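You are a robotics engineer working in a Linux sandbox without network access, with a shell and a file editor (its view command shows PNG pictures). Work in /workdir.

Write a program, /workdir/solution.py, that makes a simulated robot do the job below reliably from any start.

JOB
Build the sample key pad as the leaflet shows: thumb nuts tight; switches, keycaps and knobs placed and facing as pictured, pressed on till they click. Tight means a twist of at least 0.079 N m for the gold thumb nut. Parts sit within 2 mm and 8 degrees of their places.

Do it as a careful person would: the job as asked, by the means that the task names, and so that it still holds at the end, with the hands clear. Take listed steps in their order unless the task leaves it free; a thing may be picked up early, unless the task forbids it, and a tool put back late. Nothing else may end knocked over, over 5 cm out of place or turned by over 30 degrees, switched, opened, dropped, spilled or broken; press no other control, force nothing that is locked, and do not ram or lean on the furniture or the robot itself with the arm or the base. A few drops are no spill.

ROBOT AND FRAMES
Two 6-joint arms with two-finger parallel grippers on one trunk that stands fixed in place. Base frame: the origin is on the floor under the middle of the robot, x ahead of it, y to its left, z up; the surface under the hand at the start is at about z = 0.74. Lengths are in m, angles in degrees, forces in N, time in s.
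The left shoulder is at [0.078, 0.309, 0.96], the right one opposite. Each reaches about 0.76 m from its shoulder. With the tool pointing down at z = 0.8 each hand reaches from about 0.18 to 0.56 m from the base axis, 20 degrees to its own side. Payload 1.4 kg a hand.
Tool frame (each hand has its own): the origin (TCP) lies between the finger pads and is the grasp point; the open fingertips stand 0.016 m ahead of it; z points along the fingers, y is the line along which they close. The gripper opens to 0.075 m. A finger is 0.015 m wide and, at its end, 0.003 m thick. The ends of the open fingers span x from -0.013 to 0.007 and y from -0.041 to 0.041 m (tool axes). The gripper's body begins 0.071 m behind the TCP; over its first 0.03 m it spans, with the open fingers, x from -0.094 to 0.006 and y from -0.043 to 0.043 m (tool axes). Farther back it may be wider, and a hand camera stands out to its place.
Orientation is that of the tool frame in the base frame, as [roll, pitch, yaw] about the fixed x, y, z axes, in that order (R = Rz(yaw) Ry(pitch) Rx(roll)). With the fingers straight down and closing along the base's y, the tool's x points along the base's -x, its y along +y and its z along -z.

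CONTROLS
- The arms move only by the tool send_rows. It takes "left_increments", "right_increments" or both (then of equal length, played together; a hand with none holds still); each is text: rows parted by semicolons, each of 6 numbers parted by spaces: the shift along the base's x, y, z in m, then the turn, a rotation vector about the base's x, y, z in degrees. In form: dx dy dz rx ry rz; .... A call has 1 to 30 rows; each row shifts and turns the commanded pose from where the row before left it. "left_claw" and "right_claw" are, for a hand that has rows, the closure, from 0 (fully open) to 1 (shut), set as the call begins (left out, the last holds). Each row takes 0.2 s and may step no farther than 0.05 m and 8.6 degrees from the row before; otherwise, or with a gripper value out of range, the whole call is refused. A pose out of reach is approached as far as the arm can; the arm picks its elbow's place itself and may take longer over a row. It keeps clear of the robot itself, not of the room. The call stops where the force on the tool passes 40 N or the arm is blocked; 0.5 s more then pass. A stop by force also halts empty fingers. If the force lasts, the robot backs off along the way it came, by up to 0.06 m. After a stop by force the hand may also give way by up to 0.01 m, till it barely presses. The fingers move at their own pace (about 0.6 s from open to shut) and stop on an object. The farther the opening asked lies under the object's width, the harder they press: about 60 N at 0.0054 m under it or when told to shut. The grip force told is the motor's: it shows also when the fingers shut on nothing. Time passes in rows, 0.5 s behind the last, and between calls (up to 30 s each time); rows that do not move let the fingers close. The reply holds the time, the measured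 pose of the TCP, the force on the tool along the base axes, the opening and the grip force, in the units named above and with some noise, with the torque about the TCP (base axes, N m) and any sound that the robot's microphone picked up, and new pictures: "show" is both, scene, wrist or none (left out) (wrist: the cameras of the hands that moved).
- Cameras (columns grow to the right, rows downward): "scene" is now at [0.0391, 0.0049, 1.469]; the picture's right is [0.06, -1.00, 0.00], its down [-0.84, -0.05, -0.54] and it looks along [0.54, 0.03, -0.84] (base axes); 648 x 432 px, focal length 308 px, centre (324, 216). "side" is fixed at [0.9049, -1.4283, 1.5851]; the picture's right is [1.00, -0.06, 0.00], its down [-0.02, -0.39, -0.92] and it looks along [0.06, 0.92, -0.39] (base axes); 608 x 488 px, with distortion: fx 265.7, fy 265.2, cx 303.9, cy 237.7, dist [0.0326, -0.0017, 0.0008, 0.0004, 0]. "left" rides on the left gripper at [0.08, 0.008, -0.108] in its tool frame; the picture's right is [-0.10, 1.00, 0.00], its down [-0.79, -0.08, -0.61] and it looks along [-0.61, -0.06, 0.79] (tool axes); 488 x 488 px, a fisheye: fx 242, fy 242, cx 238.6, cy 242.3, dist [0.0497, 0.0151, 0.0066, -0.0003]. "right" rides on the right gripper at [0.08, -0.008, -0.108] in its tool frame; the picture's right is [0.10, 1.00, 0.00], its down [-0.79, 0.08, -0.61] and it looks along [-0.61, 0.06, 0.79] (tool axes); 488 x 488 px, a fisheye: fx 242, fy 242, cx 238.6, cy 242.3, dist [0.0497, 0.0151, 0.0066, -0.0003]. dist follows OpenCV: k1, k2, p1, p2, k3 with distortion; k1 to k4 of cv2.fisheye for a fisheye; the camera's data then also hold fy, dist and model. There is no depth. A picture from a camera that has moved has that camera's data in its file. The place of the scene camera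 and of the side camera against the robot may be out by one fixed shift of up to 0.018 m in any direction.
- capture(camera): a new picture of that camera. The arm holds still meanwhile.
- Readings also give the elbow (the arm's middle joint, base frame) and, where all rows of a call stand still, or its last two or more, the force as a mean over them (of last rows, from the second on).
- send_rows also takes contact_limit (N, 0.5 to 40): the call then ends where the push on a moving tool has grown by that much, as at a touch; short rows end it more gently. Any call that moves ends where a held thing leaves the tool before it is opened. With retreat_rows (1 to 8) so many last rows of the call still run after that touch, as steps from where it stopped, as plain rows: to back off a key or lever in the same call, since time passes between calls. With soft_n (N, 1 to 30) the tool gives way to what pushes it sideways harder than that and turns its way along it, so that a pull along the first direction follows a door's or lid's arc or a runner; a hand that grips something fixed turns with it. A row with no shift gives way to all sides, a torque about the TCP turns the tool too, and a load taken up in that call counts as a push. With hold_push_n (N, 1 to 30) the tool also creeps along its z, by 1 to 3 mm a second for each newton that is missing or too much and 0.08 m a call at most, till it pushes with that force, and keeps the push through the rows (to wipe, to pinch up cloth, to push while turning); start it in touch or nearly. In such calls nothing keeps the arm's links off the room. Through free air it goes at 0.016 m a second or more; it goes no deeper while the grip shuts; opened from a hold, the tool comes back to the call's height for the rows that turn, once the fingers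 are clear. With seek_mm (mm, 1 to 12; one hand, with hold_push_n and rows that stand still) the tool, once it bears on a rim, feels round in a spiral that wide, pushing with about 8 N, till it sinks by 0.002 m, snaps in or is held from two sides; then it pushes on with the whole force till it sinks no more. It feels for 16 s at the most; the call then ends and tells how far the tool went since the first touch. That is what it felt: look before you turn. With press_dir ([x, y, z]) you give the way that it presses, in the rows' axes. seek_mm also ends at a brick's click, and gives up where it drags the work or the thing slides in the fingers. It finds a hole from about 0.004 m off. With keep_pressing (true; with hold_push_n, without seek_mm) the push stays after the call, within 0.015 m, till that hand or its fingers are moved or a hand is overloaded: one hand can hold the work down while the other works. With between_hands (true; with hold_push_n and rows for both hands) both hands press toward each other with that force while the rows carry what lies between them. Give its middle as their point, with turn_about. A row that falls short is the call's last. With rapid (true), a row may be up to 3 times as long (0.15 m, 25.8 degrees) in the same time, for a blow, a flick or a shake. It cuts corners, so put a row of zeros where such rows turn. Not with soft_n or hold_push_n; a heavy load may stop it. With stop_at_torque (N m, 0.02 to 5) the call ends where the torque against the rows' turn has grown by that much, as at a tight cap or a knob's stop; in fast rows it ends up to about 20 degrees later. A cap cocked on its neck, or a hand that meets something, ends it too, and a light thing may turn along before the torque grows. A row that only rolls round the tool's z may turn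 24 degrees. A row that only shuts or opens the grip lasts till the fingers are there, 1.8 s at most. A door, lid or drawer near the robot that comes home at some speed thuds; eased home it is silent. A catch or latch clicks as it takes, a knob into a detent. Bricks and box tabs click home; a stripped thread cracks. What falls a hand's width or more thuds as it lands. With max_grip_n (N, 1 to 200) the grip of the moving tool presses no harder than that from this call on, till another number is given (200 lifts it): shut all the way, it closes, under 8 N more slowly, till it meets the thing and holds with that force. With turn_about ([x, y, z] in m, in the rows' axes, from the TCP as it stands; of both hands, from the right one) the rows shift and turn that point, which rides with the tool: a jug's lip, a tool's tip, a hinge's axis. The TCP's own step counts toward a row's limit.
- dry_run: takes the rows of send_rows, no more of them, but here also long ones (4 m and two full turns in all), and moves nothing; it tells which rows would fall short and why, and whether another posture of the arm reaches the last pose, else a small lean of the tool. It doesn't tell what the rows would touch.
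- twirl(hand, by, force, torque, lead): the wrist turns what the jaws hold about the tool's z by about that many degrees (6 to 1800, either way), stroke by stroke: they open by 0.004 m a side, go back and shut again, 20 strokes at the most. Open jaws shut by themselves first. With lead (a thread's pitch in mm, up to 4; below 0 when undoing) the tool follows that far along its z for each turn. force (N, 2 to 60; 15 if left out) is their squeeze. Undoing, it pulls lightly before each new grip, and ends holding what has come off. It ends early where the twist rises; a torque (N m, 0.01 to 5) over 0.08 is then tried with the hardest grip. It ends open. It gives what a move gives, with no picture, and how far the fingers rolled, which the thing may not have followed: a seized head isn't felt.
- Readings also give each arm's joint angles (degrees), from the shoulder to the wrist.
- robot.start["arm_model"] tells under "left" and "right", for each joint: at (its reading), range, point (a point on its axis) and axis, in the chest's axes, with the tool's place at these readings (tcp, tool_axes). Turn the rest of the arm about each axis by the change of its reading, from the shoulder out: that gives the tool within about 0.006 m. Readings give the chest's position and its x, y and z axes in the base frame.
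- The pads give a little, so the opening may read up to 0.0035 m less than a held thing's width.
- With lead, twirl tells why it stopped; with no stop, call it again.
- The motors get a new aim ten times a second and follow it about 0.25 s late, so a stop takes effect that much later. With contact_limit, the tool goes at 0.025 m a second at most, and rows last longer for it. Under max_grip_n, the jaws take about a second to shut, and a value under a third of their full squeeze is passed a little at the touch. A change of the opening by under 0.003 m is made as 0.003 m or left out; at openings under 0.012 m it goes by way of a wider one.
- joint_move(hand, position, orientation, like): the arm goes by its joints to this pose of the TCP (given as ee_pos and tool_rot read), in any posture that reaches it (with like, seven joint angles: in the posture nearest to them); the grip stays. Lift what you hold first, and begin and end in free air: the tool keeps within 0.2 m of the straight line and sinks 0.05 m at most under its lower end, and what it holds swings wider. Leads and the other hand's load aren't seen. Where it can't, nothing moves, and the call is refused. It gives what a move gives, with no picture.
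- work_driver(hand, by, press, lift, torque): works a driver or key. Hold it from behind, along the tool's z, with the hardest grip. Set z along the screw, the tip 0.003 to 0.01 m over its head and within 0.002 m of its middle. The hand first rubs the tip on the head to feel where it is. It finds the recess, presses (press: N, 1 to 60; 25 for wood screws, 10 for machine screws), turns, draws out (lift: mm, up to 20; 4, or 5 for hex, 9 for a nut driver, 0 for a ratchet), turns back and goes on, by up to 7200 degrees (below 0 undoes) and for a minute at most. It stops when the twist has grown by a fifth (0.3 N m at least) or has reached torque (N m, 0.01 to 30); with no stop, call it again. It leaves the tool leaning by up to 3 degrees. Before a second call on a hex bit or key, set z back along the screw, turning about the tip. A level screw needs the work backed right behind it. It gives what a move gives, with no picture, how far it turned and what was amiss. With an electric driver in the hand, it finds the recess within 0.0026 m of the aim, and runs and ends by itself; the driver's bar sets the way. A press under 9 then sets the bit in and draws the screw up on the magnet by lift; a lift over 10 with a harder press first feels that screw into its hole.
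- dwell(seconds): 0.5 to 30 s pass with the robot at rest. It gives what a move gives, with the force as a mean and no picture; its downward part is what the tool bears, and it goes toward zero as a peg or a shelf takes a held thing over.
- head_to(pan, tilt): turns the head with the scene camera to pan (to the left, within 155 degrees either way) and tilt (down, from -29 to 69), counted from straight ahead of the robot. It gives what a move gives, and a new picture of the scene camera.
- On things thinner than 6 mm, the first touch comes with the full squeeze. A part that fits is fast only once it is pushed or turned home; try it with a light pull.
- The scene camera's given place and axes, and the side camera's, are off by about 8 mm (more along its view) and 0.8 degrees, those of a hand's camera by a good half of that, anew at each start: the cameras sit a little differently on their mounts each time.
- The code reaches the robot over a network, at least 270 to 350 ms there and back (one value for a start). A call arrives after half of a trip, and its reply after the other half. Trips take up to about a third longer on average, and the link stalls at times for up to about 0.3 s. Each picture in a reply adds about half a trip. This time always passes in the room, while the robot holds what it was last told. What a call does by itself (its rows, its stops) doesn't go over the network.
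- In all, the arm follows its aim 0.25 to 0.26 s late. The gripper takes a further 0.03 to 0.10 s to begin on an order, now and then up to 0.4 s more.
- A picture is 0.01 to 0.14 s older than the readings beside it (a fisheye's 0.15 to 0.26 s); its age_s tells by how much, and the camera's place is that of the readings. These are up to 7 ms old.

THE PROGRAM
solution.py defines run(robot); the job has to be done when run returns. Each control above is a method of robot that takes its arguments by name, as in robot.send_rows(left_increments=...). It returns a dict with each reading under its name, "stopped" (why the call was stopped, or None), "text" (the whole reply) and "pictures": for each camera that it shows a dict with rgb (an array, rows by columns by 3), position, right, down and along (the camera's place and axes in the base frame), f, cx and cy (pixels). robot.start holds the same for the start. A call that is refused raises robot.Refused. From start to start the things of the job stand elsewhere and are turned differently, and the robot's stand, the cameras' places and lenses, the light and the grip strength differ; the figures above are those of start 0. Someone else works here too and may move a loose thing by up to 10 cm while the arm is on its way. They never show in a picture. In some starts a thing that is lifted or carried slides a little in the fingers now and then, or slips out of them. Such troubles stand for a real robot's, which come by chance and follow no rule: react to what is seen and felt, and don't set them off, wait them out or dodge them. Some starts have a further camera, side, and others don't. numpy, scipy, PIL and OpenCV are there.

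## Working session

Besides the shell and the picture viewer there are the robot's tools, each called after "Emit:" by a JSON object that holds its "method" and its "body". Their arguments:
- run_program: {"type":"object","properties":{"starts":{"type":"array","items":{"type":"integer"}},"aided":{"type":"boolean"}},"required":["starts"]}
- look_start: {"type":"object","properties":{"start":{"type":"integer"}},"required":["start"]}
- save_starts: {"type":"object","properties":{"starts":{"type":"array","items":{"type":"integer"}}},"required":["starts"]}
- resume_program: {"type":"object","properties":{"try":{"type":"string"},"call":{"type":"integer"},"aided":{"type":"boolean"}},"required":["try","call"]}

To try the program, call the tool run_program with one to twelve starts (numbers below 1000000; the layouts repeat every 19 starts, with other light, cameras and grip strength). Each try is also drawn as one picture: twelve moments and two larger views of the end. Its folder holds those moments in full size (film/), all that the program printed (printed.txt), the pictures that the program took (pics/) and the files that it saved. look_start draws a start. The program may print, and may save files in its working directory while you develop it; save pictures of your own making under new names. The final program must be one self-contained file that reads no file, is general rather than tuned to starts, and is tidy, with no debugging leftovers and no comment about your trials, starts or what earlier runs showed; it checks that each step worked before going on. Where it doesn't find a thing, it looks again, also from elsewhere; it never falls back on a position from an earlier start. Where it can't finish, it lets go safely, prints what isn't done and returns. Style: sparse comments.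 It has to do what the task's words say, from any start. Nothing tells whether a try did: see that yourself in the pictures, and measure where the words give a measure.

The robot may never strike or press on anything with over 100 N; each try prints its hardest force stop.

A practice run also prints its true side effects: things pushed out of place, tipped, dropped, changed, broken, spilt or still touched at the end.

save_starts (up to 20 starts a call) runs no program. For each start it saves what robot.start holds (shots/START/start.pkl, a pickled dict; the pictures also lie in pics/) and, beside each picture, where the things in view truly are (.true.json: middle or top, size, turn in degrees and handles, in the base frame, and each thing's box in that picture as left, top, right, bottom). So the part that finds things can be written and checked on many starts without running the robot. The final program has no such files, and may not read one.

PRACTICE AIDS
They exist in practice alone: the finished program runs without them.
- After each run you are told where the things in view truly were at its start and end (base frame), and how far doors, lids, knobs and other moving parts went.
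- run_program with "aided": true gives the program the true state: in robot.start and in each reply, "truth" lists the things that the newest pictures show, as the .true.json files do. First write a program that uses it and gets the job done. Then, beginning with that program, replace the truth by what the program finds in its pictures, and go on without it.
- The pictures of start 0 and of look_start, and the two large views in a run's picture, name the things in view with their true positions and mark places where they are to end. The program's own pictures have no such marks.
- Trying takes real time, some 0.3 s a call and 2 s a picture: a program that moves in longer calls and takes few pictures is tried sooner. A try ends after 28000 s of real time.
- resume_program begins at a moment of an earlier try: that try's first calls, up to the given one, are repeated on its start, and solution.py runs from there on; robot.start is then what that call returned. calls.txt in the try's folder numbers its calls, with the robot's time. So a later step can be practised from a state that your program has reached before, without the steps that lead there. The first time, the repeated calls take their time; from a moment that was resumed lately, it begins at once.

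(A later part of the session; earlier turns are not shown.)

```bash
cd /workdir; cat src/c_view.py src/e_world.py src/f_plan.py
```

```text
# ---------------------------------------------------------------- pictures

GAMMA = 1.5


def spread(shift, tilt, yaw=None, height=None):
    """Standard deviations of a pose: mm, and degrees."""
    return np.r_[np.array([shift, shift, shift if height is None else height]) * MM,
                 np.radians([tilt, tilt, tilt if yaw is None else yaw])]


class Fit:
    def __init__(self, T, info=np.zeros((6, 6)), quality=0., count=0):
        self.T, self.info, self.quality, self.count = T, info, quality, count


@lru_cache(2)
def softened(view):
    return cv2.GaussianBlur((view.rgb * np.float32(view.gain / 130)) ** GAMMA, (0, 0), .6)


@lru_cache(2)
def slopes(view, blur):
    g = cv2.GaussianBlur(view.rgb * np.float32(view.gain), (0, 0), blur) * (blur / 8)
    return cv2.Sobel(g, cv2.CV_32F, 1, 0), cv2.Sobel(g, cv2.CV_32F, 0, 1)


@lru_cache(2)
def smoothed(view):
    return cv2.GaussianBlur(np.float32(view.rgb), (0, 0), .6) + 4


class View:
    """A picture of a hand camera. Poses here are in the camera's frame."""

    def __init__(self, picture):
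        self.rgb = picture['rgb']
        self.f = np.array([picture['f'], picture.get('fy', picture['f'])])
        self.centre = np.array([picture['cx'], picture['cy']])
        self.dist = np.asarray(picture.get('dist', np.zeros(4)))
        axes = np.array([picture[k] for k in ('right', 'down', 'along')]).T
        self.told = pose(picture['position'], Rotation.from_matrix(axes).as_matrix())
        self.size = np.array(self.rgb.shape[1::-1])
        self.gain = 130 / max(np.median(self.rgb[20:200, 120:370, 1]), 30)

    @property
    def eye(self):
        return self.arm.camera(self.q)

    def stretch(self, t):
        k, t2 = self.dist, t * t
        return t * (1 + t2 * (k[0] + t2 * (k[1] + t2 * (k[2] + t2 * k[3]))))

    def project(self, X):
        r = np.maximum(np.hypot(X[..., 0], X[..., 1]), 1e-12)
        return self.centre + self.f * X[..., :2] * (self.stretch(np.arctan2(r, X[..., 2])) / r)[..., None]

    def rays(self, uv):
        p = (np.asarray(uv, float) - self.centre) / self.f
        angles = np.linspace(0, 1.4, 500)
        t = np.interp(np.linalg.norm(p, axis=-1), self.stretch(angles), angles)[..., None]
        return np.concatenate([unit(p) * np.sin(t), np.cos(t)], -1)

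    def inside(self, uv, margin=4):
        return ((uv > margin) & (uv < self.size - 1 - margin)).all(-1) & \
            (np.linalg.norm((uv - self.centre) / self.f, axis=-1) < 1.12)

    def sample(self, image, uv, how=cv2.INTER_LINEAR):
        uv = uv.astype(np.float32)
        return cv2.remap(image, uv[..., 0], uv[..., 1], how, borderMode=cv2.BORDER_REPLICATE)

    def visible(self, shape, T, blockers):
        eye = unit(inv(T)[:3, 3] - shape.points)
        a, b = (eye * shape.face1).sum(1), (eye * shape.face2).sum(1)
        i = np.flatnonzero(np.where(shape.smooth, a * b < 0, np.maximum(a, b) > .08))
        i = i[self.inside(self.project(carry(T, shape.points[i])))]
        i = i[~hidden(blockers, carry(T, shape.points[i]), .7 * MM)]
        return i[~hidden(moved(shape.solids, T), carry(T, shape.points[i]), -.1 * MM)]

    def outline(self, shape, T, i):
        """Pixels, edge normals and the pixels' derivatives by the pose."""
        P = shape.points[i]
        moves = [shape.along[i]] + [np.broadcast_to(e, P.shape) for e in np.eye(3)] + \
            [np.cross(e, P) for e in np.eye(3)]
        uv = self.project(carry(T, P))
        d = (self.project(carry(T, P + 1e-5 * np.array(moves))) - uv) / 1e-5
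        return uv, unit(d[0])[:, ::-1] * [-1, 1], d[1:].transpose(1, 2, 0)

    def nearest_edges(self, uv, normal, reach):
        steps = np.arange(-reach - 1, reach + 1.01, .5)
        line = uv[:, None] + steps[:, None] * normal[:, None]
        side = (normal[:, ::-1] * [-1, 1])[:, None]
        profile = sum(self.sample(softened(self), line + k * side, cv2.INTER_CUBIC) for k in (-1, 0, 1)) / 3
        slope = np.linalg.norm(profile[:, 2:] - profile[:, :-2], axis=2)
        strength = slope[:, 1:-1] * 130 / GAMMA / (profile[:, 2:-2].max(2).clip(0) + .1) ** (1 - 1 / GAMMA)
        peak = (slope[:, 1:-1] >= slope[:, :-2]) & (slope[:, 1:-1] > slope[:, 2:])
        score = peak * np.minimum(strength, 25) * np.exp(-.5 * (steps[2:-2] / (.6 * reach)) ** 2)
        row, j = np.arange(len(uv)), score.argmax(1)
        a, b, c = (slope[row, j + k] for k in range(3))
        weight = peak[row, j] * np.clip((strength[row, j] - 3) / 10, 0, 1)
        return steps[j + 2] + (.25 * (a - c) / np.minimum(a - 2 * b + c, -1e-9)).clip(-.3, .3), weight

    def refine(self, shape, T, prior, sigma, blockers, reaches=(3, 2, 1.5, 1.5)):
        stiff = np.diag(1 / sigma ** 2)
        for k, reach in enumerate(reaches):
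            if k % 2 == 0:
                i = self.visible(shape, T, blockers)
            if len(i) < 12:
                return Fit(T)
            uv, normal, J = self.outline(shape, T, i)
            J = np.einsum('na,nak->nk', normal, J)
            gap, sure = self.nearest_edges(uv, normal, reach)
            d, off = np.zeros(6), offset(prior, T)
            for _ in range(4):
                w = sure / (1 + ((gap - J @ d) / (.3 * reach)) ** 2) ** 2 / .4 ** 2
                info = (J.T * w) @ J
                d = np.linalg.solve(info + stiff, (J.T * w) @ gap - stiff @ off)
            T = nudge(T, d)
        hits = sure * np.exp(-.5 * ((gap - J @ d) / .5) ** 2)
        return Fit(T, info, float(hits.mean()), len(i))

    def guesses(self, shape, T, sigma, blockers, keep):
        """The poses about T whose edges best fall on the picture's."""
        i = self.visible(shape, T, blockers)
        if len(i) < 12:
            return []
        rng = np.random.default_rng(0)
        uv, normal, J = self.outline(shape, T, rng.permutation(i)[:120])
        normal = normal.astype(np.float32)
        J = (J * sigma).astype(np.float32)
        swing = np.sqrt((J ** 2).sum(1).mean(0))
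        best = np.zeros((1, 6))
        for blur, jitter in ((2., np.ones(6) * 1.2), (2., 2.5 / swing), (1., 1.2 / swing), (1., .7 / swing)):
            jitter = np.minimum(jitter, 1.2 if len(best) == 1 else .6)
            count = 1200 if len(best) == 1 else 20
            d = np.vstack([best, np.repeat(best, count, 0) + rng.normal(size=(len(best) * count, 6)) * jitter])
            at = uv + (J.reshape(-1, 6) @ d.T.astype(np.float32)).T.reshape(len(d), -1, 2)
            gx, gy = (self.sample(g, at, cv2.INTER_NEAREST) for g in slopes(self, blur))
            across = gx * normal[:, :1] + gy * normal[:, 1:]
            score = np.sqrt(np.einsum('abc,abc->ab', across, across)).clip(0, 12).mean(1)
            best = d[np.argsort(-score + .03 * (d ** 2).sum(1))[:30]]
        apart = []
        for d in best:
            if all(np.linalg.norm((d - e) * swing) > 1.5 for e in apart):
                apart.append(d)
        return [nudge(T, d * sigma) for d in apart[:keep]]

    def locate(self, shape, T, sigma, blockers, keep=3):
        """The best fit of the shape near T, which is known to within sigma."""
        starts = [T] + self.guesses(shape, T, sigma, blockers, keep)
        fits = [self.refine(shape, S, T, sigma, blockers) for S in starts]
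        return max(fits, key=lambda f: f.quality - .004 * ((offset(T, f.T) / sigma) ** 2).sum())


# ---------------------------------------------------------------- calibration

FLAT = spread(1000, .1, 1000, height=.1)
STANDING = spread(1000, .2, 1000, height=.7)
LOOSE = spread(1000, 1000)
PICTURE_SLOP = spread(.5, .1)


class Landmark:
    """A thing at rest: its pose, and what is known of that without looking."""

    def __init__(self, T, sigma):
        self.T, self.prior, self.sigma = T, T.copy(), sigma


def lever_arms(T, pivots, axes):
    """How a thing at T seems to move, in its own axes, when the camera turns about each axis."""
    return -np.vstack([(np.cross(axes, T[:3, 3] - pivots) @ T[:3, :3]).T, (axes @ T[:3, :3]).T])


class Calibration:
    """Fits both arms' joint errors and camera mounts, and the landmarks, to all sightings."""

    def __init__(self, arms):
        self.arms, self.sightings = arms, []

    def add(self, view, mark, fit):
        eye = inv(fit.T)
        J = np.c_[np.eye(6)[:, :3], lever_arms(np.eye(4), np.tile(eye[:3, 3], (3, 1)), np.eye(3))]
        slop = (J * PICTURE_SLOP ** 2) @ J.T + np.diag(spread(.2, .3, .1) ** 2)
        weight = fit.info @ np.linalg.inv(np.eye(6) + slop @ fit.info)
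        self.sightings.append((view.arm, view.q, view.arm.levers(view.q), mark, fit.T, weight))

    def solve(self, rounds=2, scale=12):
        marks = list({id(s[3]): s[3] for s in self.sightings}.values())
        slot = {id(m): 30 + 6 * k + np.arange(6) for k, m in enumerate(marks)}
        slot.update({id(a): 15 * k + np.arange(15) for k, a in enumerate(self.arms)})
        for _ in range(rounds):
            sigma = np.concatenate([CAL_SIGMA] * 2 + [m.sigma for m in marks])
            H = np.diag(1 / sigma ** 2)
            g = -np.concatenate([a.cal for a in self.arms] + [offset(m.prior, m.T) for m in marks]) / sigma ** 2
            self.misfit = []
            for arm, q, levers, mark, seen, weight in self.sightings:
                flange, pivots, axes = arm.chain(arm.bent(q, levers))
                eye = nudge(flange @ arm.mount, arm.cal[9:])
                by_joint = lever_arms(mark.T, pivots, axes)
                J = np.c_[by_joint, by_joint[:, 1:4] * levers,
                          np.vstack([-mark.T[:3, :3].T @ eye[:3, :3], np.zeros((3, 3))]),
                          lever_arms(mark.T, np.tile(eye[:3, 3], (3, 1)), eye[:3, :3].T), np.eye(6)]
                error = offset(mark.T, eye @ seen)
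                self.misfit.append(error @ weight @ error)
                W = weight / (1 + self.misfit[-1] / scale)
                i = np.r_[slot[id(arm)], slot[id(mark)]]
                H[np.ix_(i, i)] += J.T @ W @ J
                g[i] += J.T @ W @ error
            step = np.linalg.solve(H, g)
            for arm in self.arms:
                arm.cal += step[slot[id(arm)]]
            for mark in marks:
                mark.T = nudge(mark.T, step[slot[id(mark)]])


# ---------------------------------------------------------------- the bench from above

CELL = 2 * MM
BENCH = np.array([[.16, -.56], [.78, .58]])
GRID = np.stack(np.meshgrid(*(np.arange(a, b, CELL) for a, b in BENCH.T), indexing='ij'), -1)
LEAFLET = .65  # beyond this, what is white may be the upright leaflet
LENGTHS = dict(base=(190, 50, 9), board=(186, 44, 2), plate=(188, 46, 4))
# Against the bench: log brightness, log red over green, log blue over green.
TINTS = dict(red=(-1., .97, -.01), brown=(-.8, .44, -.19), blue=(-.6, -.27, .51), yellow=(-.16, .3, -.87),
             white=(0, .12, .04), green=(-.28, -.57, -.36), orange=(-.5, .63, -.5), grey=(-.26, .08, .1),
             gold=(-.3, .25, -.48), silver=(-.05, .08, .09))
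NEUTRAL = np.float32([.12, .06])


def disc(radius):
    n = 2 * int(round(radius / CELL)) + 1
    return cv2.getStructuringElement(cv2.MORPH_ELLIPSE, (n, n))


def cells(points):
    """The grid indices under points."""
    i = ((points[..., :2] - BENCH[0]) / CELL).round().astype(int).clip(0, np.array(GRID.shape[:2]) - 1)
    return i[..., 0], i[..., 1]


def grid_hull(points):
    return cv2.convexHull(np.c_[cells(points)[::-1]].astype(np.int32))


def footprint(points, margin):
    mask = cv2.fillConvexPoly(np.zeros(GRID.shape[:2], np.uint8), grid_hull(points), 1)
    return cv2.dilate(mask, disc(margin)) > 0


def tint(colour):
    r, g, b = np.moveaxis(np.log(np.maximum(colour, 1e-3)), -1, 0)
    return np.stack([g, r - g, b - g], -1)


def unlike(tints, colour):
    """The squared distance from a colour, in spreads. Glare pales a colour but keeps its hue."""
    mean = np.float32(TINTS[colour])
    d, strength = tints - mean, np.linalg.norm(mean[1:] - NEUTRAL)
    a, b = (mean[1:] - NEUTRAL) / strength
    return (d[..., 0] / .35) ** 2 + ((a * d[..., 1] + b * d[..., 2]) / (.2 * strength + .03)) ** 2 + \
        ((b * d[..., 1] - a * d[..., 2]) / (.09 * strength + .03)) ** 2


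def is_bare(tints):
    return (np.abs(tints[..., 0]) < .6) & (np.hypot(tints[..., 1], tints[..., 2]) < .06)


def covered(view, solids, margin=4):
    """The pixels that these solids cover."""
    mask = np.zeros(view.rgb.shape[:2], np.uint8)
    for _, _, V in solids:
        V = V[::1 + len(V) // 20]
        a, b = np.triu_indices(len(V), 1)
        P = (V[a] + np.linspace(0, 1, 9)[:, None, None] * (V[b] - V[a])).reshape(-1, 3)
        P = P[unit(P)[:, 2] > .3]
        if len(P):
            cv2.fillConvexPoly(mask, cv2.convexHull(view.project(P).round().astype(np.int32)), 1)
    return cv2.dilate(mask, np.ones((2 * margin + 1,) * 2, np.uint8))


class Plan:
    """A picture laid flat on the bench, its colours counted in units of the bench's own."""

    def __init__(self, view, height=5 * MM, masked=()):
        self.view, self.eye, self.level = view, view.eye, TABLE + height
        self.mask = covered(view, view.hand) | covered(view, masked, 2)
        uv, self.seen = self.pixels(self.level)
        rgb = view.sample(smoothed(view), uv)
        self.bench = np.median(rgb[self.seen], 0) if self.seen.any() else np.float32([130] * 3)
        self.colour = rgb / self.bench
        self.tints = tint(self.colour)

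    def pixels(self, level):
        X = carry(inv(self.eye), np.dstack([GRID, np.full(GRID.shape[:2], level)])).astype(np.float32)
        uv = self.view.project(X)
        steep = np.linalg.norm(X, axis=2) < 2.1 * (self.eye[2, 3] - level)
        return uv, steep & self.view.inside(uv) & (self.view.sample(self.mask, uv, cv2.INTER_NEAREST) == 0)

    def patches(self, *kinds):
        """The cells of each patch that has the colours of these long parts."""
        r, g, b = self.colour.transpose(2, 0, 1)
        masks = dict(base=(r > 1.6 * g) & (r > 2.2 * b) & (r > .6), board=(b > 1.2 * g) & (b > 1.22 * r),
                     plate=(g < .62) & (r < 1.5 * b) & (b < 1.5 * r) & (b > .9 * g))
        mask = np.any([masks[kind] for kind in kinds], 0) & self.seen
        mask = cv2.morphologyEx(mask.astype(np.uint8), cv2.MORPH_CLOSE, disc(8 * MM))
        mask = cv2.morphologyEx(mask, cv2.MORPH_OPEN, disc(12 * MM))
        count, labels = cv2.connectedComponents(mask | cv2.dilate(mask, disc(16 * MM)) & ~self.seen)
        return [GRID[(labels == k) & (mask > 0)].astype(np.float32) for k in range(1, count)]

    def long_parts(self, *kinds):
        """Rough poses in the camera's frame of the patches that also have the size of the first."""
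        length, width, top = np.array(LENGTHS[kinds[0]]) * MM
        for patch in self.patches(*kinds):
            centre, size, angle = cv2.minAreaRect(patch)
            scale = length / (max(size) + CELL)
            if .8 < scale < 1.2 and .7 < min(size) * scale / width < 1.4:
                middle = self.eye[:3, 3] + scale * (np.r_[centre, self.level] - self.eye[:3, 3])
                for half in (0, 180):
                    yield inv(self.eye) @ pose(middle - top * UP, rz(angle + half + 90 * (size[1] > size[0])))

    def blobs(self, colour, anywhere):
        """The strength and the place of each small spot of this colour; unless anywhere, only near bare bench."""
        mask = ((unlike(self.tints, colour) < 8) & self.seen).astype(np.float32)
        score = cv2.GaussianBlur(mask, (0, 0), 2.5) - cv2.GaussianBlur(mask, (0, 0), 8)
        peaks = (score > .3) & (score == cv2.dilate(score, np.ones((13, 13), np.uint8))) & (GRID[..., 0] < LEAFLET + .06)
        if not anywhere:
            peaks &= cv2.blur((is_bare(self.tints) & self.seen).astype(np.float32), (35, 35)) > .1
        return [(s, np.r_[p, TABLE]) for s, p in zip(score[peaks], GRID[peaks])]

    def carve(self, tops, parts):
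        """Lower the map of heights wherever the picture shows, through the air, the bench or what is low on it."""
        t = tint(smoothed(self.view) / self.bench)
        bare, low = (cv2.erode(cv2.medianBlur(mask.astype(np.uint8), 5), np.ones((3, 3), np.uint8)) for mask in (
            is_bare(t), is_bare(t) | (unlike(t, 'white') < 16) | covered(self.view, parts, 2)))
        for height in (0, .006, .012, .018, .032, .055):
            uv, seen = self.pixels(TABLE + height)
            free = self.view.sample(bare, uv, cv2.INTER_NEAREST) > 0
            if height > .015:
                ahead = (GRID[..., 0] - self.eye[0, 3]) * height / (self.eye[2, 3] - TABLE - height)
                free |= (self.view.sample(low, uv, cv2.INTER_NEAREST) > 0) & (GRID[..., 0] + ahead < LEAFLET)
            tops[free & seen] = np.minimum(tops[free & seen], height)


@lru_cache(4)
def bench_colour(view):
    return Plan(view).bench
```

```bash
cd /workdir; cat src/f_things.py src/g_bench.py
```

```text
# ---------------------------------------------------------------- the parts

ARROW = np.array([[0, -3.4], [1, 0], [0, 3.4]])
SYMBOLS = dict(white=[ARROW * [-4.5, 1] + [x, 0] for x in (0, 4.3)], green=[ARROW * [6.8, 1] - [2.9, 0]],
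               orange=[square(2.5, 6.8, x) for x in (-1.95, 1.95)],
               grey=[ARROW * [5.9, 1] - [3.6, 0], square(2, 6.8, 2.7)])
SWITCHES, CAPS = ('red', 'brown', 'blue', 'yellow'), ('white', 'green', 'orange', 'grey')
FACE = np.stack(np.meshgrid(*[np.linspace(-5.5, 5.5, 23)] * 2), -1)
PATCH = np.array(list(product(np.arange(-17, 17.1, 1.1), repeat=2))) * MM
# In mm: the heights of its middle, of the fingertips on it and of its top, and its width where it is gripped.
# In degrees: the turn between grips, and the tilts at which it can lie. In N: its weight.
Kind = namedtuple('Kind', 'middle tips top width period rests weight')
KINDS = dict(base=Kind(7, 2.5, DECK, 50, 180, [0], 5.7), board=Kind(5, 2.2, BOARD_THICK, 12, 90, [0], .3),
             plate=Kind(3, .5, PLATE_THICK, 46, 180, [0], .6), nut=Kind(7.5, 4.5, 13.8, 13.5, 15, [0, 90, 180], 0),
             switch=Kind(7.5, 6.5, 10.8, 15.4, 90, [0, 76, 90, 145], 0),
             cap=Kind(5.5, 3.5, 10.5, 18, 90, [0, 90, 180], 0), knob=Kind(8, 5, 16, 18, 15, [0, 90, 180], 0))
GRIP_SPOTS = dict(base=(0, -20, 20), board=SHAFTS, plate=(0, -20, 20))


def upright(T, z=TABLE):
    return pose([T[0, 3], T[1, 3], z], rz(yaw_of(T)))


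def colours(view, T, points):
    """The picture's colours at points of a thing (mm), and whether the hand leaves each in sight."""
    X = carry(T, np.asarray(points, float) * MM)
    uv = view.project(X)
    shown = view.inside(uv) & ~hidden(view.hand, X, MM)
    return view.sample(smoothed(view), uv[:, None])[:, 0], shown


def patch(view, middle):
    """A grid of points across the line of sight about this one, their tints, and whether each is in sight."""
    across = unit(np.cross(middle, [0, 1, 0]))
    X = middle + PATCH @ [across, np.cross(unit(middle), across)]
    c, shown = colours(view, np.eye(4), X / MM)
    return X, tint(c / bench_colour(view)), shown


def label_side(view, T):
    """Above zero if the base's white label shows where this pose has it, below if it shows opposite."""
    spots = np.array([[x, -22, DECK] for x in range(-72, -25, 4)])
    (a, seen_a), (b, seen_b) = (colours(view, T, spots * [s, s, 1]) for s in (1, -1))
    white = [np.median(c[s, 2] / c[s, 0]) > .6 if s.sum() > 2 else None for c, s in ((a, seen_a), (b, seen_b))]
    return sum(sign * (2 * w - 1) for sign, w in zip((1, -1), white) if w is not None)


def symbol(colour):
    image = np.zeros((89, 89), np.float32)
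    for outline in SYMBOLS[colour]:
        cv2.fillConvexPoly(image, (outline * 8 + 44).round().astype(np.int32), -1 if colour == 'white' else 1)
    return cv2.GaussianBlur(image, (0, 0), 5)[::4, ::4].ravel()


class Thing:
    """A part. T is where it lies (None if unknown or in a hand); seat is its place on the base, once fitted."""

    def __init__(self, kind, colour=None):
        self.kind, self.colour, self.name = kind, colour, (colour + ' ' if colour else '') + kind
        self.shape, self.spec, self.long = SHAPES[kind], KINDS[kind], kind in LENGTHS
        self.corners, self.middle = self.shape.corners(), self.spec.middle * MM * UP
        self.outline = self.shape.points[::7 if self.long else 12]
        self.opening = (self.spec.width + (16 if self.spec.width > 20 else 12)) * MM
        self.symmetry = 180 if colour == 'orange' else dict(switch=90, nut=1, knob=1).get(kind, 360)
        self.T = self.mark = self.seat = None
        self.missed, self.decoys = [], []

    @property
    def place(self):
        return carry(self.T, self.middle)

    @property
    def tipped(self):
        return not self.long and tilt_of(self.T) > 30

    def rests(self, T):
        self.T = T
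        if self.kind in ('board', 'plate') or self.tipped:
            self.mark = Landmark(T, LOOSE)
        else:
            self.mark = Landmark(upright(T), FLAT if self.long else STANDING)

    def lying(self, point, R):
        """The pose with this turn in which it lies at the point."""
        return pose(point - [*(R @ self.middle)[:2], (self.corners @ R[2]).min()], R)

    def aligned(self, T, like):
        """Of the poses in which it looks the same as at T, the one nearest to like."""
        return T @ pose(R=rz(-round(yaw_of(inv(like) @ T) / self.symmetry) * self.symmetry))

    def seen(self, view, fit):
        """Its pose by a fit. A picture hardly tells how far off a small part is, but that lies on the bench."""
        if self.T is not None and self.T[:3, 2] @ (view.eye @ fit.T)[:3, 2] > .9:
            fit.T = self.aligned(fit.T, inv(view.eye) @ self.T)
        T = view.eye @ fit.T
        ray = unit(carry(T, self.middle) - view.eye[:3, 3])
        low = TABLE - carry(T, self.corners)[:, 2].min()
        return T if self.long else pose(ray * low * ray[2] / (ray[2] ** 2 + .06)) @ T

    def regions(self, view, T):
        """The tints that show on its body, on a switch's foot and stem, and round about it."""
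        X, tints, shown = patch(view, carry(T, self.middle))
        solids = moved(self.shape.solids, T)
        core, exact, grown, wide = (depths(solids, X, grow * MM) for grow in (-.7, 0, 1, 3.5))
        body = int(self.kind == 'switch')
        masks = [core[k] < np.delete(grown, k, 0).min(0, initial=9) for k in (body, 0)]
        masks += [exact.argmin(0) > 1, (grown.min(0) > 9) & (wide.min(0) < 9)]
        return [tints[mask & shown] for mask in masks] if shown[masks[0]].sum() > .5 * masks[0].sum() else None

    def centred(self, view, point):
        """The place on the bench under the middle of what shows near the point in its colour, or black."""
        eye = view.eye
        for _ in range(2):
            X, tints, shown = patch(view, carry(inv(eye), point + self.middle))
            own = (unlike(tints, self.colour) < 10) | (tints[:, 0] < -.7) & (self.kind == 'switch')
            own &= shown & (np.hypot(*PATCH.T) < .014)
            if own.any():
                ray = eye[:3, :3] @ X[own].mean(0)
                point = eye[:3, 3] + ray * (TABLE + self.middle[2] - eye[2, 3]) / ray[2] - self.middle
        return point

    def judge(self, view, fit):
        """How well a fit bears out this small part. Turns a keycap's fit the way its symbol points."""
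        regions = self.regions(view, fit.T)
        if regions is None or fit.count < 20:
            return 0
        body, foot, stem, around = regions
        score = fit.quality + .05 - .5 * (unlike(body, self.colour) > 10).mean() - \
            .5 * (unlike(around, self.colour) < 9).sum() / (len(around) + 1)
        tilt = tilt_of(view.eye @ fit.T)
        score -= .04 * (tilt > 30) + .01 * max(0, min(abs(tilt - rest) for rest in self.spec.rests) - 8)
        if self.kind == 'switch':
            not_black = (foot[:, 0] > -.6) | (unlike(foot, self.colour) < 10)
            pale = np.hypot(*(stem[:, 1:] - NEUTRAL).T) < .75 * np.median(np.hypot(*(body[:, 1:] - NEUTRAL).T))
            return score - .4 * not_black.sum() / (len(foot) + 20) + .2 * (pale.sum() + 2) / (len(stem) + 4) - .1
        if tilt > 30 or unit(inv(fit.T)[:3, 3])[2] < .42:
            return score - .04 - .15 * (tilt > 150)
        face = np.dstack([FACE, np.full((23, 23), self.spec.top)]).reshape(-1, 3)
        c, shown = colours(view, fit.T, face * ([1, 1, 1] if self.kind == 'cap' else [.7, .7, 1]))
        if shown.mean() < .8:
            return 0
        light = np.log(c[:, 2] + 6)
        if self.kind != 'cap':
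            return score + .1 - min(.5, 2.5 * light[shown].std())
        turns = [np.rot90(np.arange(23 * 23).reshape(23, 23), -k).ravel() for k in range(4)]
        match = [np.corrcoef(light[shown], symbol(self.colour)[i][shown])[0, 1]
                 for i in turns[:2 if self.colour == 'orange' else 4]]
        fit.T = fit.T @ pose(R=rz(90 * np.argmax(match)))
        return score + .8 * (np.nan_to_num(max(match)) - .8)

    def identify(self, view, point, tilts):
        """The score and the fit of this small part near the point, however it is turned."""
        fits, eye = [], inv(view.eye)
        point = self.centred(view, point) if any(tilts) else point
        for tilt in tilts:
            sigma = spread(3, 7) if tilt else spread(3, .3, 8, 1.5)
            for yaw in range(0, 360, 20) if tilt % 180 else range(0, self.spec.period, 23):
                T = eye @ self.lying(point, rz(yaw) @ ry(tilt))
                fit = view.locate(self.shape, T, sigma, view.hand, 1 if tilt else 2)
                fits.append((self.judge(view, fit), fit))
        return max(fits, key=lambda f: f[0])

    def grips(self, T):
        """The tool poses, in its own frame, in which to grip it when it lies at T; each with a cost."""
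        tipped = not self.long and tilt_of(T) > 30
        middle, level = self.middle, np.eye(4)
        if tipped:
            place = carry(T, self.middle)
            middle = (place[2] - TABLE) * UP
            level = inv(T) @ pose(place - middle, rz(yaw_of(T @ pose(R=rz(90))) - 90))
        spots, wide = GRIP_SPOTS.get(self.kind, [0]), self.spec.width > 20
        for x, heading, pitch, roll in product(spots, range(0, 360, 180 if tipped else self.spec.period),
                                               (0, 15, 30, 42, 50, -15, -30), (0, -7, 7) if wide else [0]):
            for twist in (0, -15, 15, -30, 30) if self.kind in ('switch', 'cap') and pitch > 40 and not tipped else [0]:
                R = facing(heading + twist, pitch, roll)
                low = (self.spec.tips if self.long or not (pitch or tipped) else 2.5) * MM
                low -= min(R[2, 0] * corner for corner in (4.5 * MM, -7.3 * MM))
                tip = middle + [x * MM, 0, 0] + R[:, 2] * (low - middle[2]) / R[2, 2]
                cost = .3 * abs(pitch) + 20 * (pitch > 45) + .5 * abs(x - spots[0]) + 4 * abs(roll) + abs(twist)
                yield cost, level @ pose(tip - R @ TIP, R)

    def squared(self, G):
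        """The grip G once the shutting fingers have turned the part square to them."""
        askew = np.degrees(np.arctan2(G[1, 1], G[0, 1]))
        return pose(R=rz(round(askew / self.spec.period) * self.spec.period - askew)) @ G if self.spec.period == 90 else G

    def raised(self, P, height):
        """The tool pose P, drawn back off it."""
        return pose(height * (self.T[:3, 2] if self.long else UP)) @ P


# ---------------------------------------------------------------- finding things

SURVEY = [(.40, .32, .91, 0, 0, 0), (.52, .38, .91, 0, 15, 0), (.56, .22, .91, -10, 25, 0),
          (.50, .04, .90, -80, 0, 20), (.36, -.02, .89, -80, 0, 0), (.38, .12, .89, -10, 0, -10)]
GOOD = .62


def hand_points(width):
    """Points on the fingers, on the gripper's body and on its camera, in the tool frame."""
    rings = ((16, -5.3, 2.7), (8, -11.4, 4.2), (0, -17.4, 5.6), (-11, -25.6, 7.6), (-30, -32.7, 14.8), (-50, -58, 22))
    fingers = [(x, side * (width / MM / 2 + out), z) for z, far, thick in rings
               for x in np.linspace(far, 6.5, 5) for out in (0, thick) for side in (-1, 1)]
    body = list(product(range(-94, 10, 17), range(-45, 46, 15), [-71]))
    return np.array(fingers + body + list(product((45, 65, 85), (-25, 0, 25), (-95, -125)))) * MM


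class Bench:
    """What is known of the bench, and the looking and moving about that tell it."""

    def __init__(self, robot):
        self.arms, self.ready = [Arm(robot, 'left'), Arm(robot, 'right')], []
        self.calibration = Calibration(self.arms)
        self.base, self.board, self.plate = self.long = [Thing(kind) for kind in LENGTHS]
        self.small = [Thing('cap', c) for c in CAPS] + [Thing('switch', c) for c in SWITCHES] + \
            [Thing(*kind) for kind in (('nut', 'gold'), ('knob', 'silver')) * 2]
        self.tops = np.where(GRID[..., 0] < .18, .13, .08).astype(np.float32)

    def lying_about(self, but=None):
        return [t for t in self.long + self.small if t.T is not None and t is not but]

    def solids(self, view, things):
        return [s for t in things for s in moved(t.shape.solids, inv(view.eye) @ t.T)]

    def heights(self, but=None):
        """How high things stand over each cell: the parts as known, all else as carved out of the pictures."""
        for thing in self.lying_about():
            if not thing.long or abs(thing.T[2, 3] - TABLE) < .004 and tilt_of(thing.T) < 3:
                self.tops[footprint(carry(thing.T, thing.corners), .008 if thing.long else .011)] = 0
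        parts = np.zeros_like(self.tops)
        bodies = [carry(t.T, s[2]) for t in self.lying_about(but) for s in t.shape.solids]
        for V in sorted(bodies, key=lambda V: V[:, 2].max()):
            cv2.fillConvexPoly(parts, grid_hull(V), max(V[:, 2].max() - TABLE, .002))
        own = but is not None and but.T is not None and footprint(carry(but.T, but.corners), .004)
        return np.maximum(parts, np.where(own, np.float32(0), self.tops))

    def travel(self, arm, T, claw=None):
        """Up, across and down to T, no higher than what is on the way calls for. The other arm makes room."""
        self.park(self.arms[arm is self.arms[0]])
        self.cross(arm, T, claw)

    def cross(self, arm, T, claw=None):
        tops = TABLE + cv2.dilate(self.heights(), disc(.01))
        points = hand_points(max(arm.width, claw or 0))
        if arm.held:
            points = np.vstack([points, carry(arm.hold, arm.held.outline)])
        for attempt in range(3):
            now, way = arm.tool(), [T]
            if np.hypot(*(T - now)[:2, 3]) > .015 or np.linalg.norm(offset(now, T)[3:]) > .15:
                for level in TABLE + np.arange(.04, .2, .012):
                    a, b = arm.above(now, level), arm.above(T, level)
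                    start = arm.solve(a, arm.q)
                    X = np.array([carry(arm.tool(q), points) for q in arm.path(arm.q if start is None else start, b, .03)])
                    if (X[..., 2] - tops[cells(X)]).min() > .012:
                        break
                way = [S for S, end in ((a, now), (b, T)) if not close(S, end, 2, 1)] + way
            try:
                return arm.go(*way, step=.04 / (1 + attempt), claw=claw)
            except Stuck:
                if attempt == 2 or not arm.stopped or arm.dropped():
                    raise

    def park(self, arm):
        T = pose([.26, arm.sign * .42, .97], facing(arm.sign * 20))
        if np.linalg.norm((arm.tool() - T)[:3, 3]) > .04:
            self.cross(arm, T)

    def tour(self, arm):
        views = []
        for x, y, z, heading, pitch, roll in SURVEY:
            T = pose([x, y * arm.sign, z], facing(heading * arm.sign, pitch, roll * arm.sign))
            if arm.reaches(T) is not None:
                self.travel(arm, T, None if arm.held else OPEN)
                views.append(arm.steady_snap())
        return views

    def look(self, arm, point, swing=0, lean=0, height=.23):
        """A list with a picture of the point, or none if the arm has no such view of it."""
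        T = arm.viewpoint(point, swing, lean, height)
        if T is None:
            return []
        self.travel(arm, T, None if arm.held else OPEN)
        return [arm.steady_snap()]

    def spot_long(self, view, thing):
        """The best fit of a long part anywhere in the picture, or None."""
        bare = thing is self.base and self.board.seat is None
        kinds = LENGTHS if thing is self.base and not bare else [thing.kind]
        poses = [T for T in Plan(view).long_parts(*kinds) if not bare or label_side(view, T) >= 0]
        for rolls in ([0], [-30, -15, 15, 30])[:2 - (thing is self.base)]:
            fits = [view.locate(thing.shape, T @ pose(R=rx(roll)), spread(4, 5, 3, 4 if len(kinds) == 1 else 10), view.hand)
                    for T in poses for roll in rolls]
            fits = [f for f in fits if f.quality > (GOOD if len(kinds) == 1 else .5)
                    and (not bare or label_side(view, f.T) > 0)]
            if fits:
                return max(fits, key=lambda f: f.quality)
        return None

    def spot_small(self, views, things, least=GOOD, reach=.38, tipped=False):
        """Look for these small parts at the spots of their colours, nearest first."""
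        spots, tried = [], []
        for view in views:
            plan = Plan(view, 7 * MM, self.solids(view, [t for t in self.long if t.T is not None]))
            spots += [(np.linalg.norm(point - plan.eye[:3, 3]), strength, view, colour, point)
                      for colour in {t.colour for t in things} for strength, point in plan.blobs(colour, least < GOOD)]
        for far, _, view, colour, point in sorted(spots, key=lambda s: s[0] - .3 * s[1]):
            thing = next((t for t in things if t.colour == colour and t.T is None), None)
            if thing is None or far > reach or sum(c == colour and apart(p, point) < .012 for c, p in tried) > 1:
                continue
            others = [t.place for t in self.small if t.T is not None]
            if any(apart(p, point) < .01 for p in others + thing.decoys) or len(tried) > (12 if tipped else 150):
                continue
            tried.append((colour, point))
            score, fit = thing.identify(view, point, thing.spec.rests if tipped else [0])
            T = thing.seen(view, fit)
            if score > least and all(apart(p, T[:3, 3]) > .012 for p in others):
                thing.rests(T)

    def recalibrate(self, rounds=2, scale=12):
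        self.calibration.solve(rounds, scale)
        for thing in self.lying_about():
            thing.T = thing.mark.T

    def calibrate(self, views, gate):
        """Find the long parts in the pictures and fit the arms' errors to them. One off by the gate has been moved."""
        things, seen = [t for t in self.long if t.seat is None], set()
        for view in views:
            for thing in things:
                fit = self.spot_long(view, thing)
                if fit:
                    if thing.T is None or not close(thing.T, view.eye @ fit.T, gate, 15):
                        thing.rests(view.eye @ fit.T)
                    self.calibration.add(view, thing.mark, fit)
                    seen.add((view, thing))
        for scale in (1e4, 300):
            self.recalibrate(2, scale)
        for sigma in (spread(4, 1.5), spread(2, .7)):
            for view, thing in product(views, things):
                if thing.T is not None and (view, thing) not in seen:
                    fit = view.locate(thing.shape, inv(view.eye) @ thing.T, sigma, view.hand)
                    if fit.quality > GOOD and fit.count > 100:
                        self.calibration.add(view, thing.mark, fit)
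                        seen.add((view, thing))
            self.recalibrate(3)

    def survey(self, views):
        """Find the small parts in the pictures, fit the arms' errors to them too, and map what else stands about."""
        seen = set()
        for sigma in (spread(4, .5, 5, 2), spread(2, .3, 4, 1)):
            self.spot_small(views, [t for t in self.small if t.T is None and t.seat is None])
            for view, thing in product(views, self.lying_about()):
                if not thing.long and (view, thing) not in seen and np.linalg.norm(thing.place - view.eye[:3, 3]) < .3:
                    fit = view.locate(thing.shape, inv(view.eye) @ thing.T, sigma, view.hand, 2)
                    if fit.quality > .55 and fit.count > 60:
                        self.calibration.add(view, thing.mark, fit)
                        seen.add((view, thing))
            self.recalibrate(3)
        self.map(views)

    def map(self, views):
        for view in views:
            Plan(view).carve(self.tops, self.solids(view, self.lying_about()))

    def hunt(self, thing, views):
        """Look more closely at the patches of a long part's colour till it is found. Returns the new pictures."""
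        extra, tried = [], []
        patches = [(c, v.arm) for v in views for c in Plan(v).patches(thing.kind) if 250 < len(c) < 3500]
        for patch, arm in sorted(patches, key=lambda p: abs(len(p[0]) - 2100)):
            point = np.r_[patch.mean(0), TABLE]
            if sum(apart(point, p) < .06 for p in tried) < 2 and len(tried) < 8:
                tried.append(point)
                extra += self.look(arm, point, (0, -60)[len(tried) % 2], height=.26)
                if extra and self.spot_long(extra[-1], thing):
                    break
        return extra

    def get_bearings(self, arm):
        """Look over this arm's side of the bench and calibrate the arm on what lies there."""
        views = self.tour(arm)
        arm.find_fingers(views)
        for thing in self.long:
            if thing.T is None and thing.seat is None and not any(self.spot_long(v, thing) for v in views):
                views += self.hunt(thing, views)
        self.calibrate(views, 55)
        looks = [(self.plate, -80, 0), (self.plate, 30, 25), (self.board, 60, 0), (self.board, -50, 20),
                 (self.base, 70, 15), (self.base, 0, -10), (self.base, -70, 0), (self.base, -30, 25)]
        near = [v for thing, swing, lean in looks if thing.T is not None and apart(thing.place, arm.pivots[0]) < .66
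                for v in self.look(arm, thing.place, swing, lean, .19)]
        self.calibrate(near, 30)
        arm.find_fingers(views + near)
        self.survey(views + near)
        self.ready.append(arm)

    def spot(self, views, thing, thorough):
        """Whether a thing that was lost shows in these pictures."""
        self.map(views)
        for view in views:
            fit = thing.long and self.spot_long(view, thing)
            if fit:
                thing.rests(view.eye @ fit.T)
        for least, tipped in ((GOOD, False), (GOOD, True), (.5, False), (.5, True))[:4 if thorough else 2]:
            if thing.T is None and not thing.long:
                self.spot_small(views, [thing], least, .4, tipped)
                if thing.T is not None and not self.second_look(thing):
                    thing.decoys.append(thing.place)
                    thing.T = None
        return thing.T is not None

    def second_look(self, thing):
        """Whether the small part shows at the same place from other sides, as a picture of one would not."""
        arm, point = self.spotter(thing.place), thing.place * [1, 1, 0] + TABLE * UP
        for swing in (45, -45, 100, -100):
            for view in self.look(arm, point, swing, 0, .21):
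                score, fit = thing.identify(view, point, thing.spec.rests[1:] if thing.tipped else [0])
                if score > .52 and apart(carry(thing.seen(view, fit), thing.middle), point) < .012:
                    return True
        return False

    def spotter(self, point):
        return min(self.ready, key=lambda arm: apart(arm.pivots[0], point) - bool(arm.held))

    def search(self, thing, last=None):
        """Find a thing: near where it was last, else anywhere on the bench, and again from other sides."""
        thing.T, thing.decoys = None, thing.decoys[-3:]
        arms = [arm for arm in self.ready if arm.held] or self.ready
        if last is not None:
            arm = self.spotter(last)
            for swing, height in ((0, .22), (70, .26), (-70, .26)):
                if self.spot(self.look(arm, last, swing, 0, height), thing, False):
                    return
        for arm in arms:
            views = self.tour(arm)
            if self.spot(views + (self.hunt(thing, views) if thing.long else []), thing, False):
                return
        for arm, x in product(arms, (.3, .47, .64)):
            views = [v for y in (.44, .26, .08) for v in self.look(arm, np.array([x, y * arm.sign, TABLE]), 60 - 200 * y)]
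            if self.spot(views, thing, True):
                return
        raise Stuck('cannot find the ' + thing.name)

    def see(self, view, thing, sigma):
        """A fit of the thing near where it is believed to be."""
        near = [t for t in self.lying_about(thing) if t.long or apart(t.place, thing.place) < .12]
        if thing.tipped or thing in (self.board, self.plate):
            sigma = np.r_[[sigma[0]] * 3, [sigma[5]] * 3]
        return view.locate(thing.shape, inv(view.eye) @ thing.T, sigma, view.hand + self.solids(view, near))

    def confirm(self, arm, thing):
        """Look at the thing under the hand till a picture bears out the one before. Returns whether it is there."""
        for misses in range(4):
            view = arm.snap()
            fit = self.see(view, thing, spread(4, .4, 3 if thing.long else 6, 1.5))
            score = fit.quality
            if not thing.long:
                score = thing.judge(view, fit)
                for tilts in ([0], thing.spec.rests[1:])[:misses]:
                    if score < .55:
                        score, fit = max((score, fit), thing.identify(view, thing.place * [1, 1, 0] + TABLE * UP, tilts),
                                         key=lambda f: f[0])
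            if score > .5 - .04 * misses:
                T = thing.seen(view, fit)
                if close(thing.T, T, 4, 6):
                    if not close(thing.mark.T, T, 7, 8):
                        thing.rests(T)
                    self.calibration.add(view, thing.mark, fit)
                    self.recalibrate(1)
                    thing.T = thing.seen(view, fit)
                    return True
                thing.T = T
        return False
```

```bash
cd /workdir; cat src/h_hands.py
```

```text
# ---------------------------------------------------------------- picking up and putting down

ANCHORS = np.array([[.36, .24], [.36, -.24], [.41, 0], [.45, .15], [.45, -.15], [.3, .38], [.3, -.38]])
SPOTS = GRID[40:200:4, 40:-40:4].reshape(-1, 2)


def room_map(blocked):
    """The distance of each cell from the nearest blocked one."""
    return cv2.distanceTransform((~blocked).astype(np.uint8), cv2.DIST_L2, 3) * CELL


def rights(arm, G):
    """True if a tipped part in this grip can be stood up without the hand meeting the bench, else None."""
    return carry(G, BODY)[:, 2].min() > 0 or None


class Handler(Bench):
    """Gets things into a hand, by way of a free spot on the bench where one grip will not do."""

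    def __init__(self, robot):
        super().__init__(robot)
        self.reserved = np.zeros(GRID.shape[:2], bool)

    def clash_meter(self, thing):
        """A function that tells how badly the hand, opened for the thing, runs into others at a pose."""
        tops, points = self.heights(thing), hand_points(thing.opening)
        maps = [(TABLE + cv2.dilate(tops, disc(margin)), weight) for margin, weight in ((.002, 6), (.006, 1))]

        def clash(P):
            X = carry(P, points)
            return sum(weight * max(0, (tops[cells(X)] - X[:, 2]).max() / MM) for tops, weight in maps)
        return clash

    def holds(self, thing, T, clash, goal_for=None):
        """(cost, arm, grip) for each way to grip the thing at T, or only those that suit a goal."""
        for (cost, G), arm in product(thing.grips(T), self.ready):
            P = T @ G
            if goal_for and goal_for(arm, G) is None:
                continue
            q = arm.reaches(P)
            if q is not None and arm.reaches(lifted(P, .028), 2) is not None:
                missed = sum(close(P, M, 8, 10) for M in thing.missed)
                cost += clash(P) + .5 * max(0, 25 - arm.slack(q)) + 1.5 * max(0, 50 - np.degrees(q[2]))
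                if cost < 250:
                    yield cost + 60 * missed, arm, G

    def landings(self, thing, tilt):
        """Free places on the bench for the thing with this tilt, turned every way."""
        room = room_map((self.heights(thing) > 0) | self.reserved)
        for yaw in range(0, 360, 15 if thing.long else 30):
            T = thing.lying(TABLE * UP, rz(yaw) @ ry(tilt))
            free = room[cells(SPOTS[:, None] + carry(T, thing.outline)[:, :2])].min(1)
            merits = np.minimum(free, .03) - .12 * np.linalg.norm(SPOTS - ANCHORS[:, None], axis=2)
            for k in set(np.where(free > .008, merits, -9).argmax(1)):
                if free[k] > .008:
                    yield (.03 - min(free[k], .03)) / MM, pose([*SPOTS[k], 0]) @ T

    def staging(self, thing, holds, clash, goal_for=None):
        """(arm, grip, place) to put the thing where a grip suits the goal, or at least to stand it up further."""
        tilt = tilt_of(thing.T) if thing.T is not None and thing.tipped else 0
        for rest, lean in product([r for r in thing.spec.rests if r < tilt - 40] or [0], (0, 12, 22)[:1 + 2 * (tilt > 0)]):
            best, later = (np.inf,), {}
            landings = list(self.landings(thing, rest + lean))
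            for (cost, arm, G), (k, (tight, T)) in product(holds[:40], enumerate(landings)):
                P = T @ thing.squared(G)
                cost += tight + 60 * apart(T[:3, 3], thing.place if thing.T is not None else arm.tool()[:3, 3])
                if cost + later.get(k, 0) > best[0] - 3 or not arm.may_reach(P):
                    continue
                cost += clash(P)
                if cost > best[0] - 3 or arm.reaches(P, 8) is None or arm.reaches(lifted(P, .025)) is None:
                    continue
                then = rights if rest else None if tilt else goal_for
                if then and k not in later:
                    there = thing.lying(carry(T, thing.middle) * [1, 1, 0] + TABLE * UP, T[:3, :3] @ ry(-lean))
                    later[k] = min((h[0] for h in islice(self.holds(thing, there, clash, then), 4)), default=np.inf)
                best = min(best, (cost + later.get(k, 0), arm, G, T), key=lambda b: b[0])
            if best[0] < np.inf:
                return best
        return np.inf, None, None, None

    def plan(self, thing, goal_for):
        """(arm, grip, place on the way or None) for the thing's next move."""
        clash = self.clash_meter(thing)
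        holds = sorted(self.holds(thing, thing.T, clash), key=lambda h: h[0])
        direct = next((h for h in holds if goal_for and not thing.tipped and goal_for(*h[1:]) is not None), (np.inf,))
        if holds and direct[0] > holds[0][0] + 40:
            staged = self.staging(thing, holds, clash, goal_for)
            if staged[0] + 30 < direct[0]:
                return staged[1:]
        if direct[0] == np.inf:
            thing.T, thing.missed = None, []
            raise Stuck('no hand can get at the ' + thing.name)
        return direct[1], direct[2], None

    def fetch(self, thing, goal_for=None):
        """Get the thing into a hand so that goal_for(arm, grip) has a goal for it. Without that, only move it aside."""
        for _ in range(12):
            if thing.T is None:
                self.search(thing)
            arm, G, landing = self.plan(thing, goal_for)
            if self.pick(arm, thing, G, exact=landing is None or thing.long):
                if landing is None:
                    return arm, goal_for(arm, G)
                self.put(arm, landing)
                if goal_for is None:
                    return arm, landing
        raise Stuck('cannot get hold of the ' + thing.name)

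    def pick(self, arm, thing, G, exact):
        """Returns whether the thing is in the hand; if not, where it lies has been seen anew."""
        planned = thing.T
        opening = thing.opening + .006 * (not close(G, thing.squared(G), 9, 5))
        self.travel(arm, thing.raised(planned @ G, .026), opening)
        if not self.confirm(arm, thing):
            thing.decoys += [thing.place] * any(apart(thing.place, M[:3, 3]) < .01 for M in thing.missed)
            thing.missed.append(thing.T)
            self.search(thing, thing.place)
            return False
        if not close(planned, thing.T, 8, 8):
            return False
        aim, leeway = np.zeros(3), (3 if not exact else 1 if thing.kind == 'switch' else 1.5) * MM
        for attempt in range(6):
            P = thing.T @ G
            arm.go(thing.raised(P, .012), pose(aim) @ P, step=.004)
            view = arm.snap()
            fit = self.see(view, thing, spread(1.5, .3, 2, .7))
            if fit.quality < .3:
                break
            thing.T = thing.seen(view, fit)
            miss = carry(thing.T @ G, TIP) - carry(arm.tool(), TIP)
            if np.abs(miss / [2.5 * MM, 2.5 * MM, leeway]).max() < 1 + .1 * attempt:
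                if self.grip(arm, thing, G):
                    return True
                break
            aim += .4 * (carry(P, TIP) - carry(arm.tool(), TIP)).clip(-.003, .003)
        thing.missed.append(P)
        arm.jaws(opening)
        arm.go(thing.raised(P, .026), step=.008)
        return False

    def grip(self, arm, thing, G):
        """Shut the fingers, which centre and square the thing, and lift it."""
        error = offset(np.eye(4), inv(arm.tool()) @ thing.T @ G) * [1, 0, 1, 0, 1, 0]
        arm.jaws(0)
        if not -3.5 < arm.width / MM - thing.spec.width < 1.5:
            return False
        self.heights()
        away = thing.raised(arm.tool(), .022)
        arm.held, arm.clicked, thing.T = thing, False, None
        arm.hold = arm.taken = nudge(np.eye(4), error) @ inv(thing.squared(G))
        arm.go(away, step=.008)
        self.see_held(arm.snap())
        return True

    def see_held(self, view):
        """See how the thing sits in the fingers now. Returns its solids in the camera's frame."""
        arm, thing = view.arm, view.arm.held
        if arm.dropped():
            raise Stuck('the %s slipped out' % thing.name)
        sigmas = (spread(1.5, 1.5), spread(4, 6)) if thing.long else (spread(1.2, .8, 1.5, .4), spread(2.5, 6, 3, 1))
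        fit, slid = (view.locate(thing.shape, arm.grip @ arm.taken, sigma, view.hand) for sigma in sigmas)
        if slid.quality > max(fit.quality + .1, .33):
            arm.hold = arm.taken = thing.aligned(inv(arm.grip) @ slid.T, arm.hold)
        elif fit.quality > .33:
            arm.hold = thing.aligned(inv(arm.grip) @ fit.T, arm.hold)
        return moved(thing.shape.solids, arm.grip @ arm.hold)

    def let_go(self, arm):
        thing, arm.held = arm.held, None
        arm.send([arm.q] * 2)
        arm.jaws(thing.opening)
        arm.go(lifted(arm.tool(), .026), step=.008)

    def put(self, arm, T):
        thing = arm.held
        self.travel(arm, lifted(T @ inv(arm.hold), .018))
        self.see_held(arm.snap())
        arm.go(lifted(T @ inv(arm.hold), .008), lifted(T @ inv(arm.hold), -.005), step=.004)
        there = arm.tool() @ arm.hold
        if there[2, 3] - T[2, 3] > .006:
            self.tops[footprint(carry(T, thing.corners), .004)] = .02
            raise Stuck('something is in the way of the ' + thing.name)
        self.let_go(arm)
        rest = min(thing.spec.rests, key=lambda r: abs(r - tilt_of(T)))
        thing.rests(thing.lying(carry(there, thing.middle) * [1, 1, 0] + TABLE * UP,
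                                rz(yaw_of(there @ pose(R=rz(90))) - 90) @ ry(rest)))
        if not self.confirm(arm, thing):
            self.search(thing, thing.place)

    def recover(self):
        """After a mishap: put down what a hand still holds, and find what it has lost."""
        for arm in self.arms:
            thing = arm.held
            if arm.dropped():
                arm.held = None
                self.search(thing, carry(arm.tool(), TIP) * [1, 1, 0] + TABLE * UP)
            elif thing:
                arm.go(arm.above(arm.tool(), arm.tool()[2, 3] + .02), step=.008)
                landing = self.staging(thing, [(0, arm, inv(arm.hold))], self.clash_meter(thing))[3]
                if landing is None:
                    raise Stuck('no room to put down the ' + thing.name)
                self.put(arm, landing)
```

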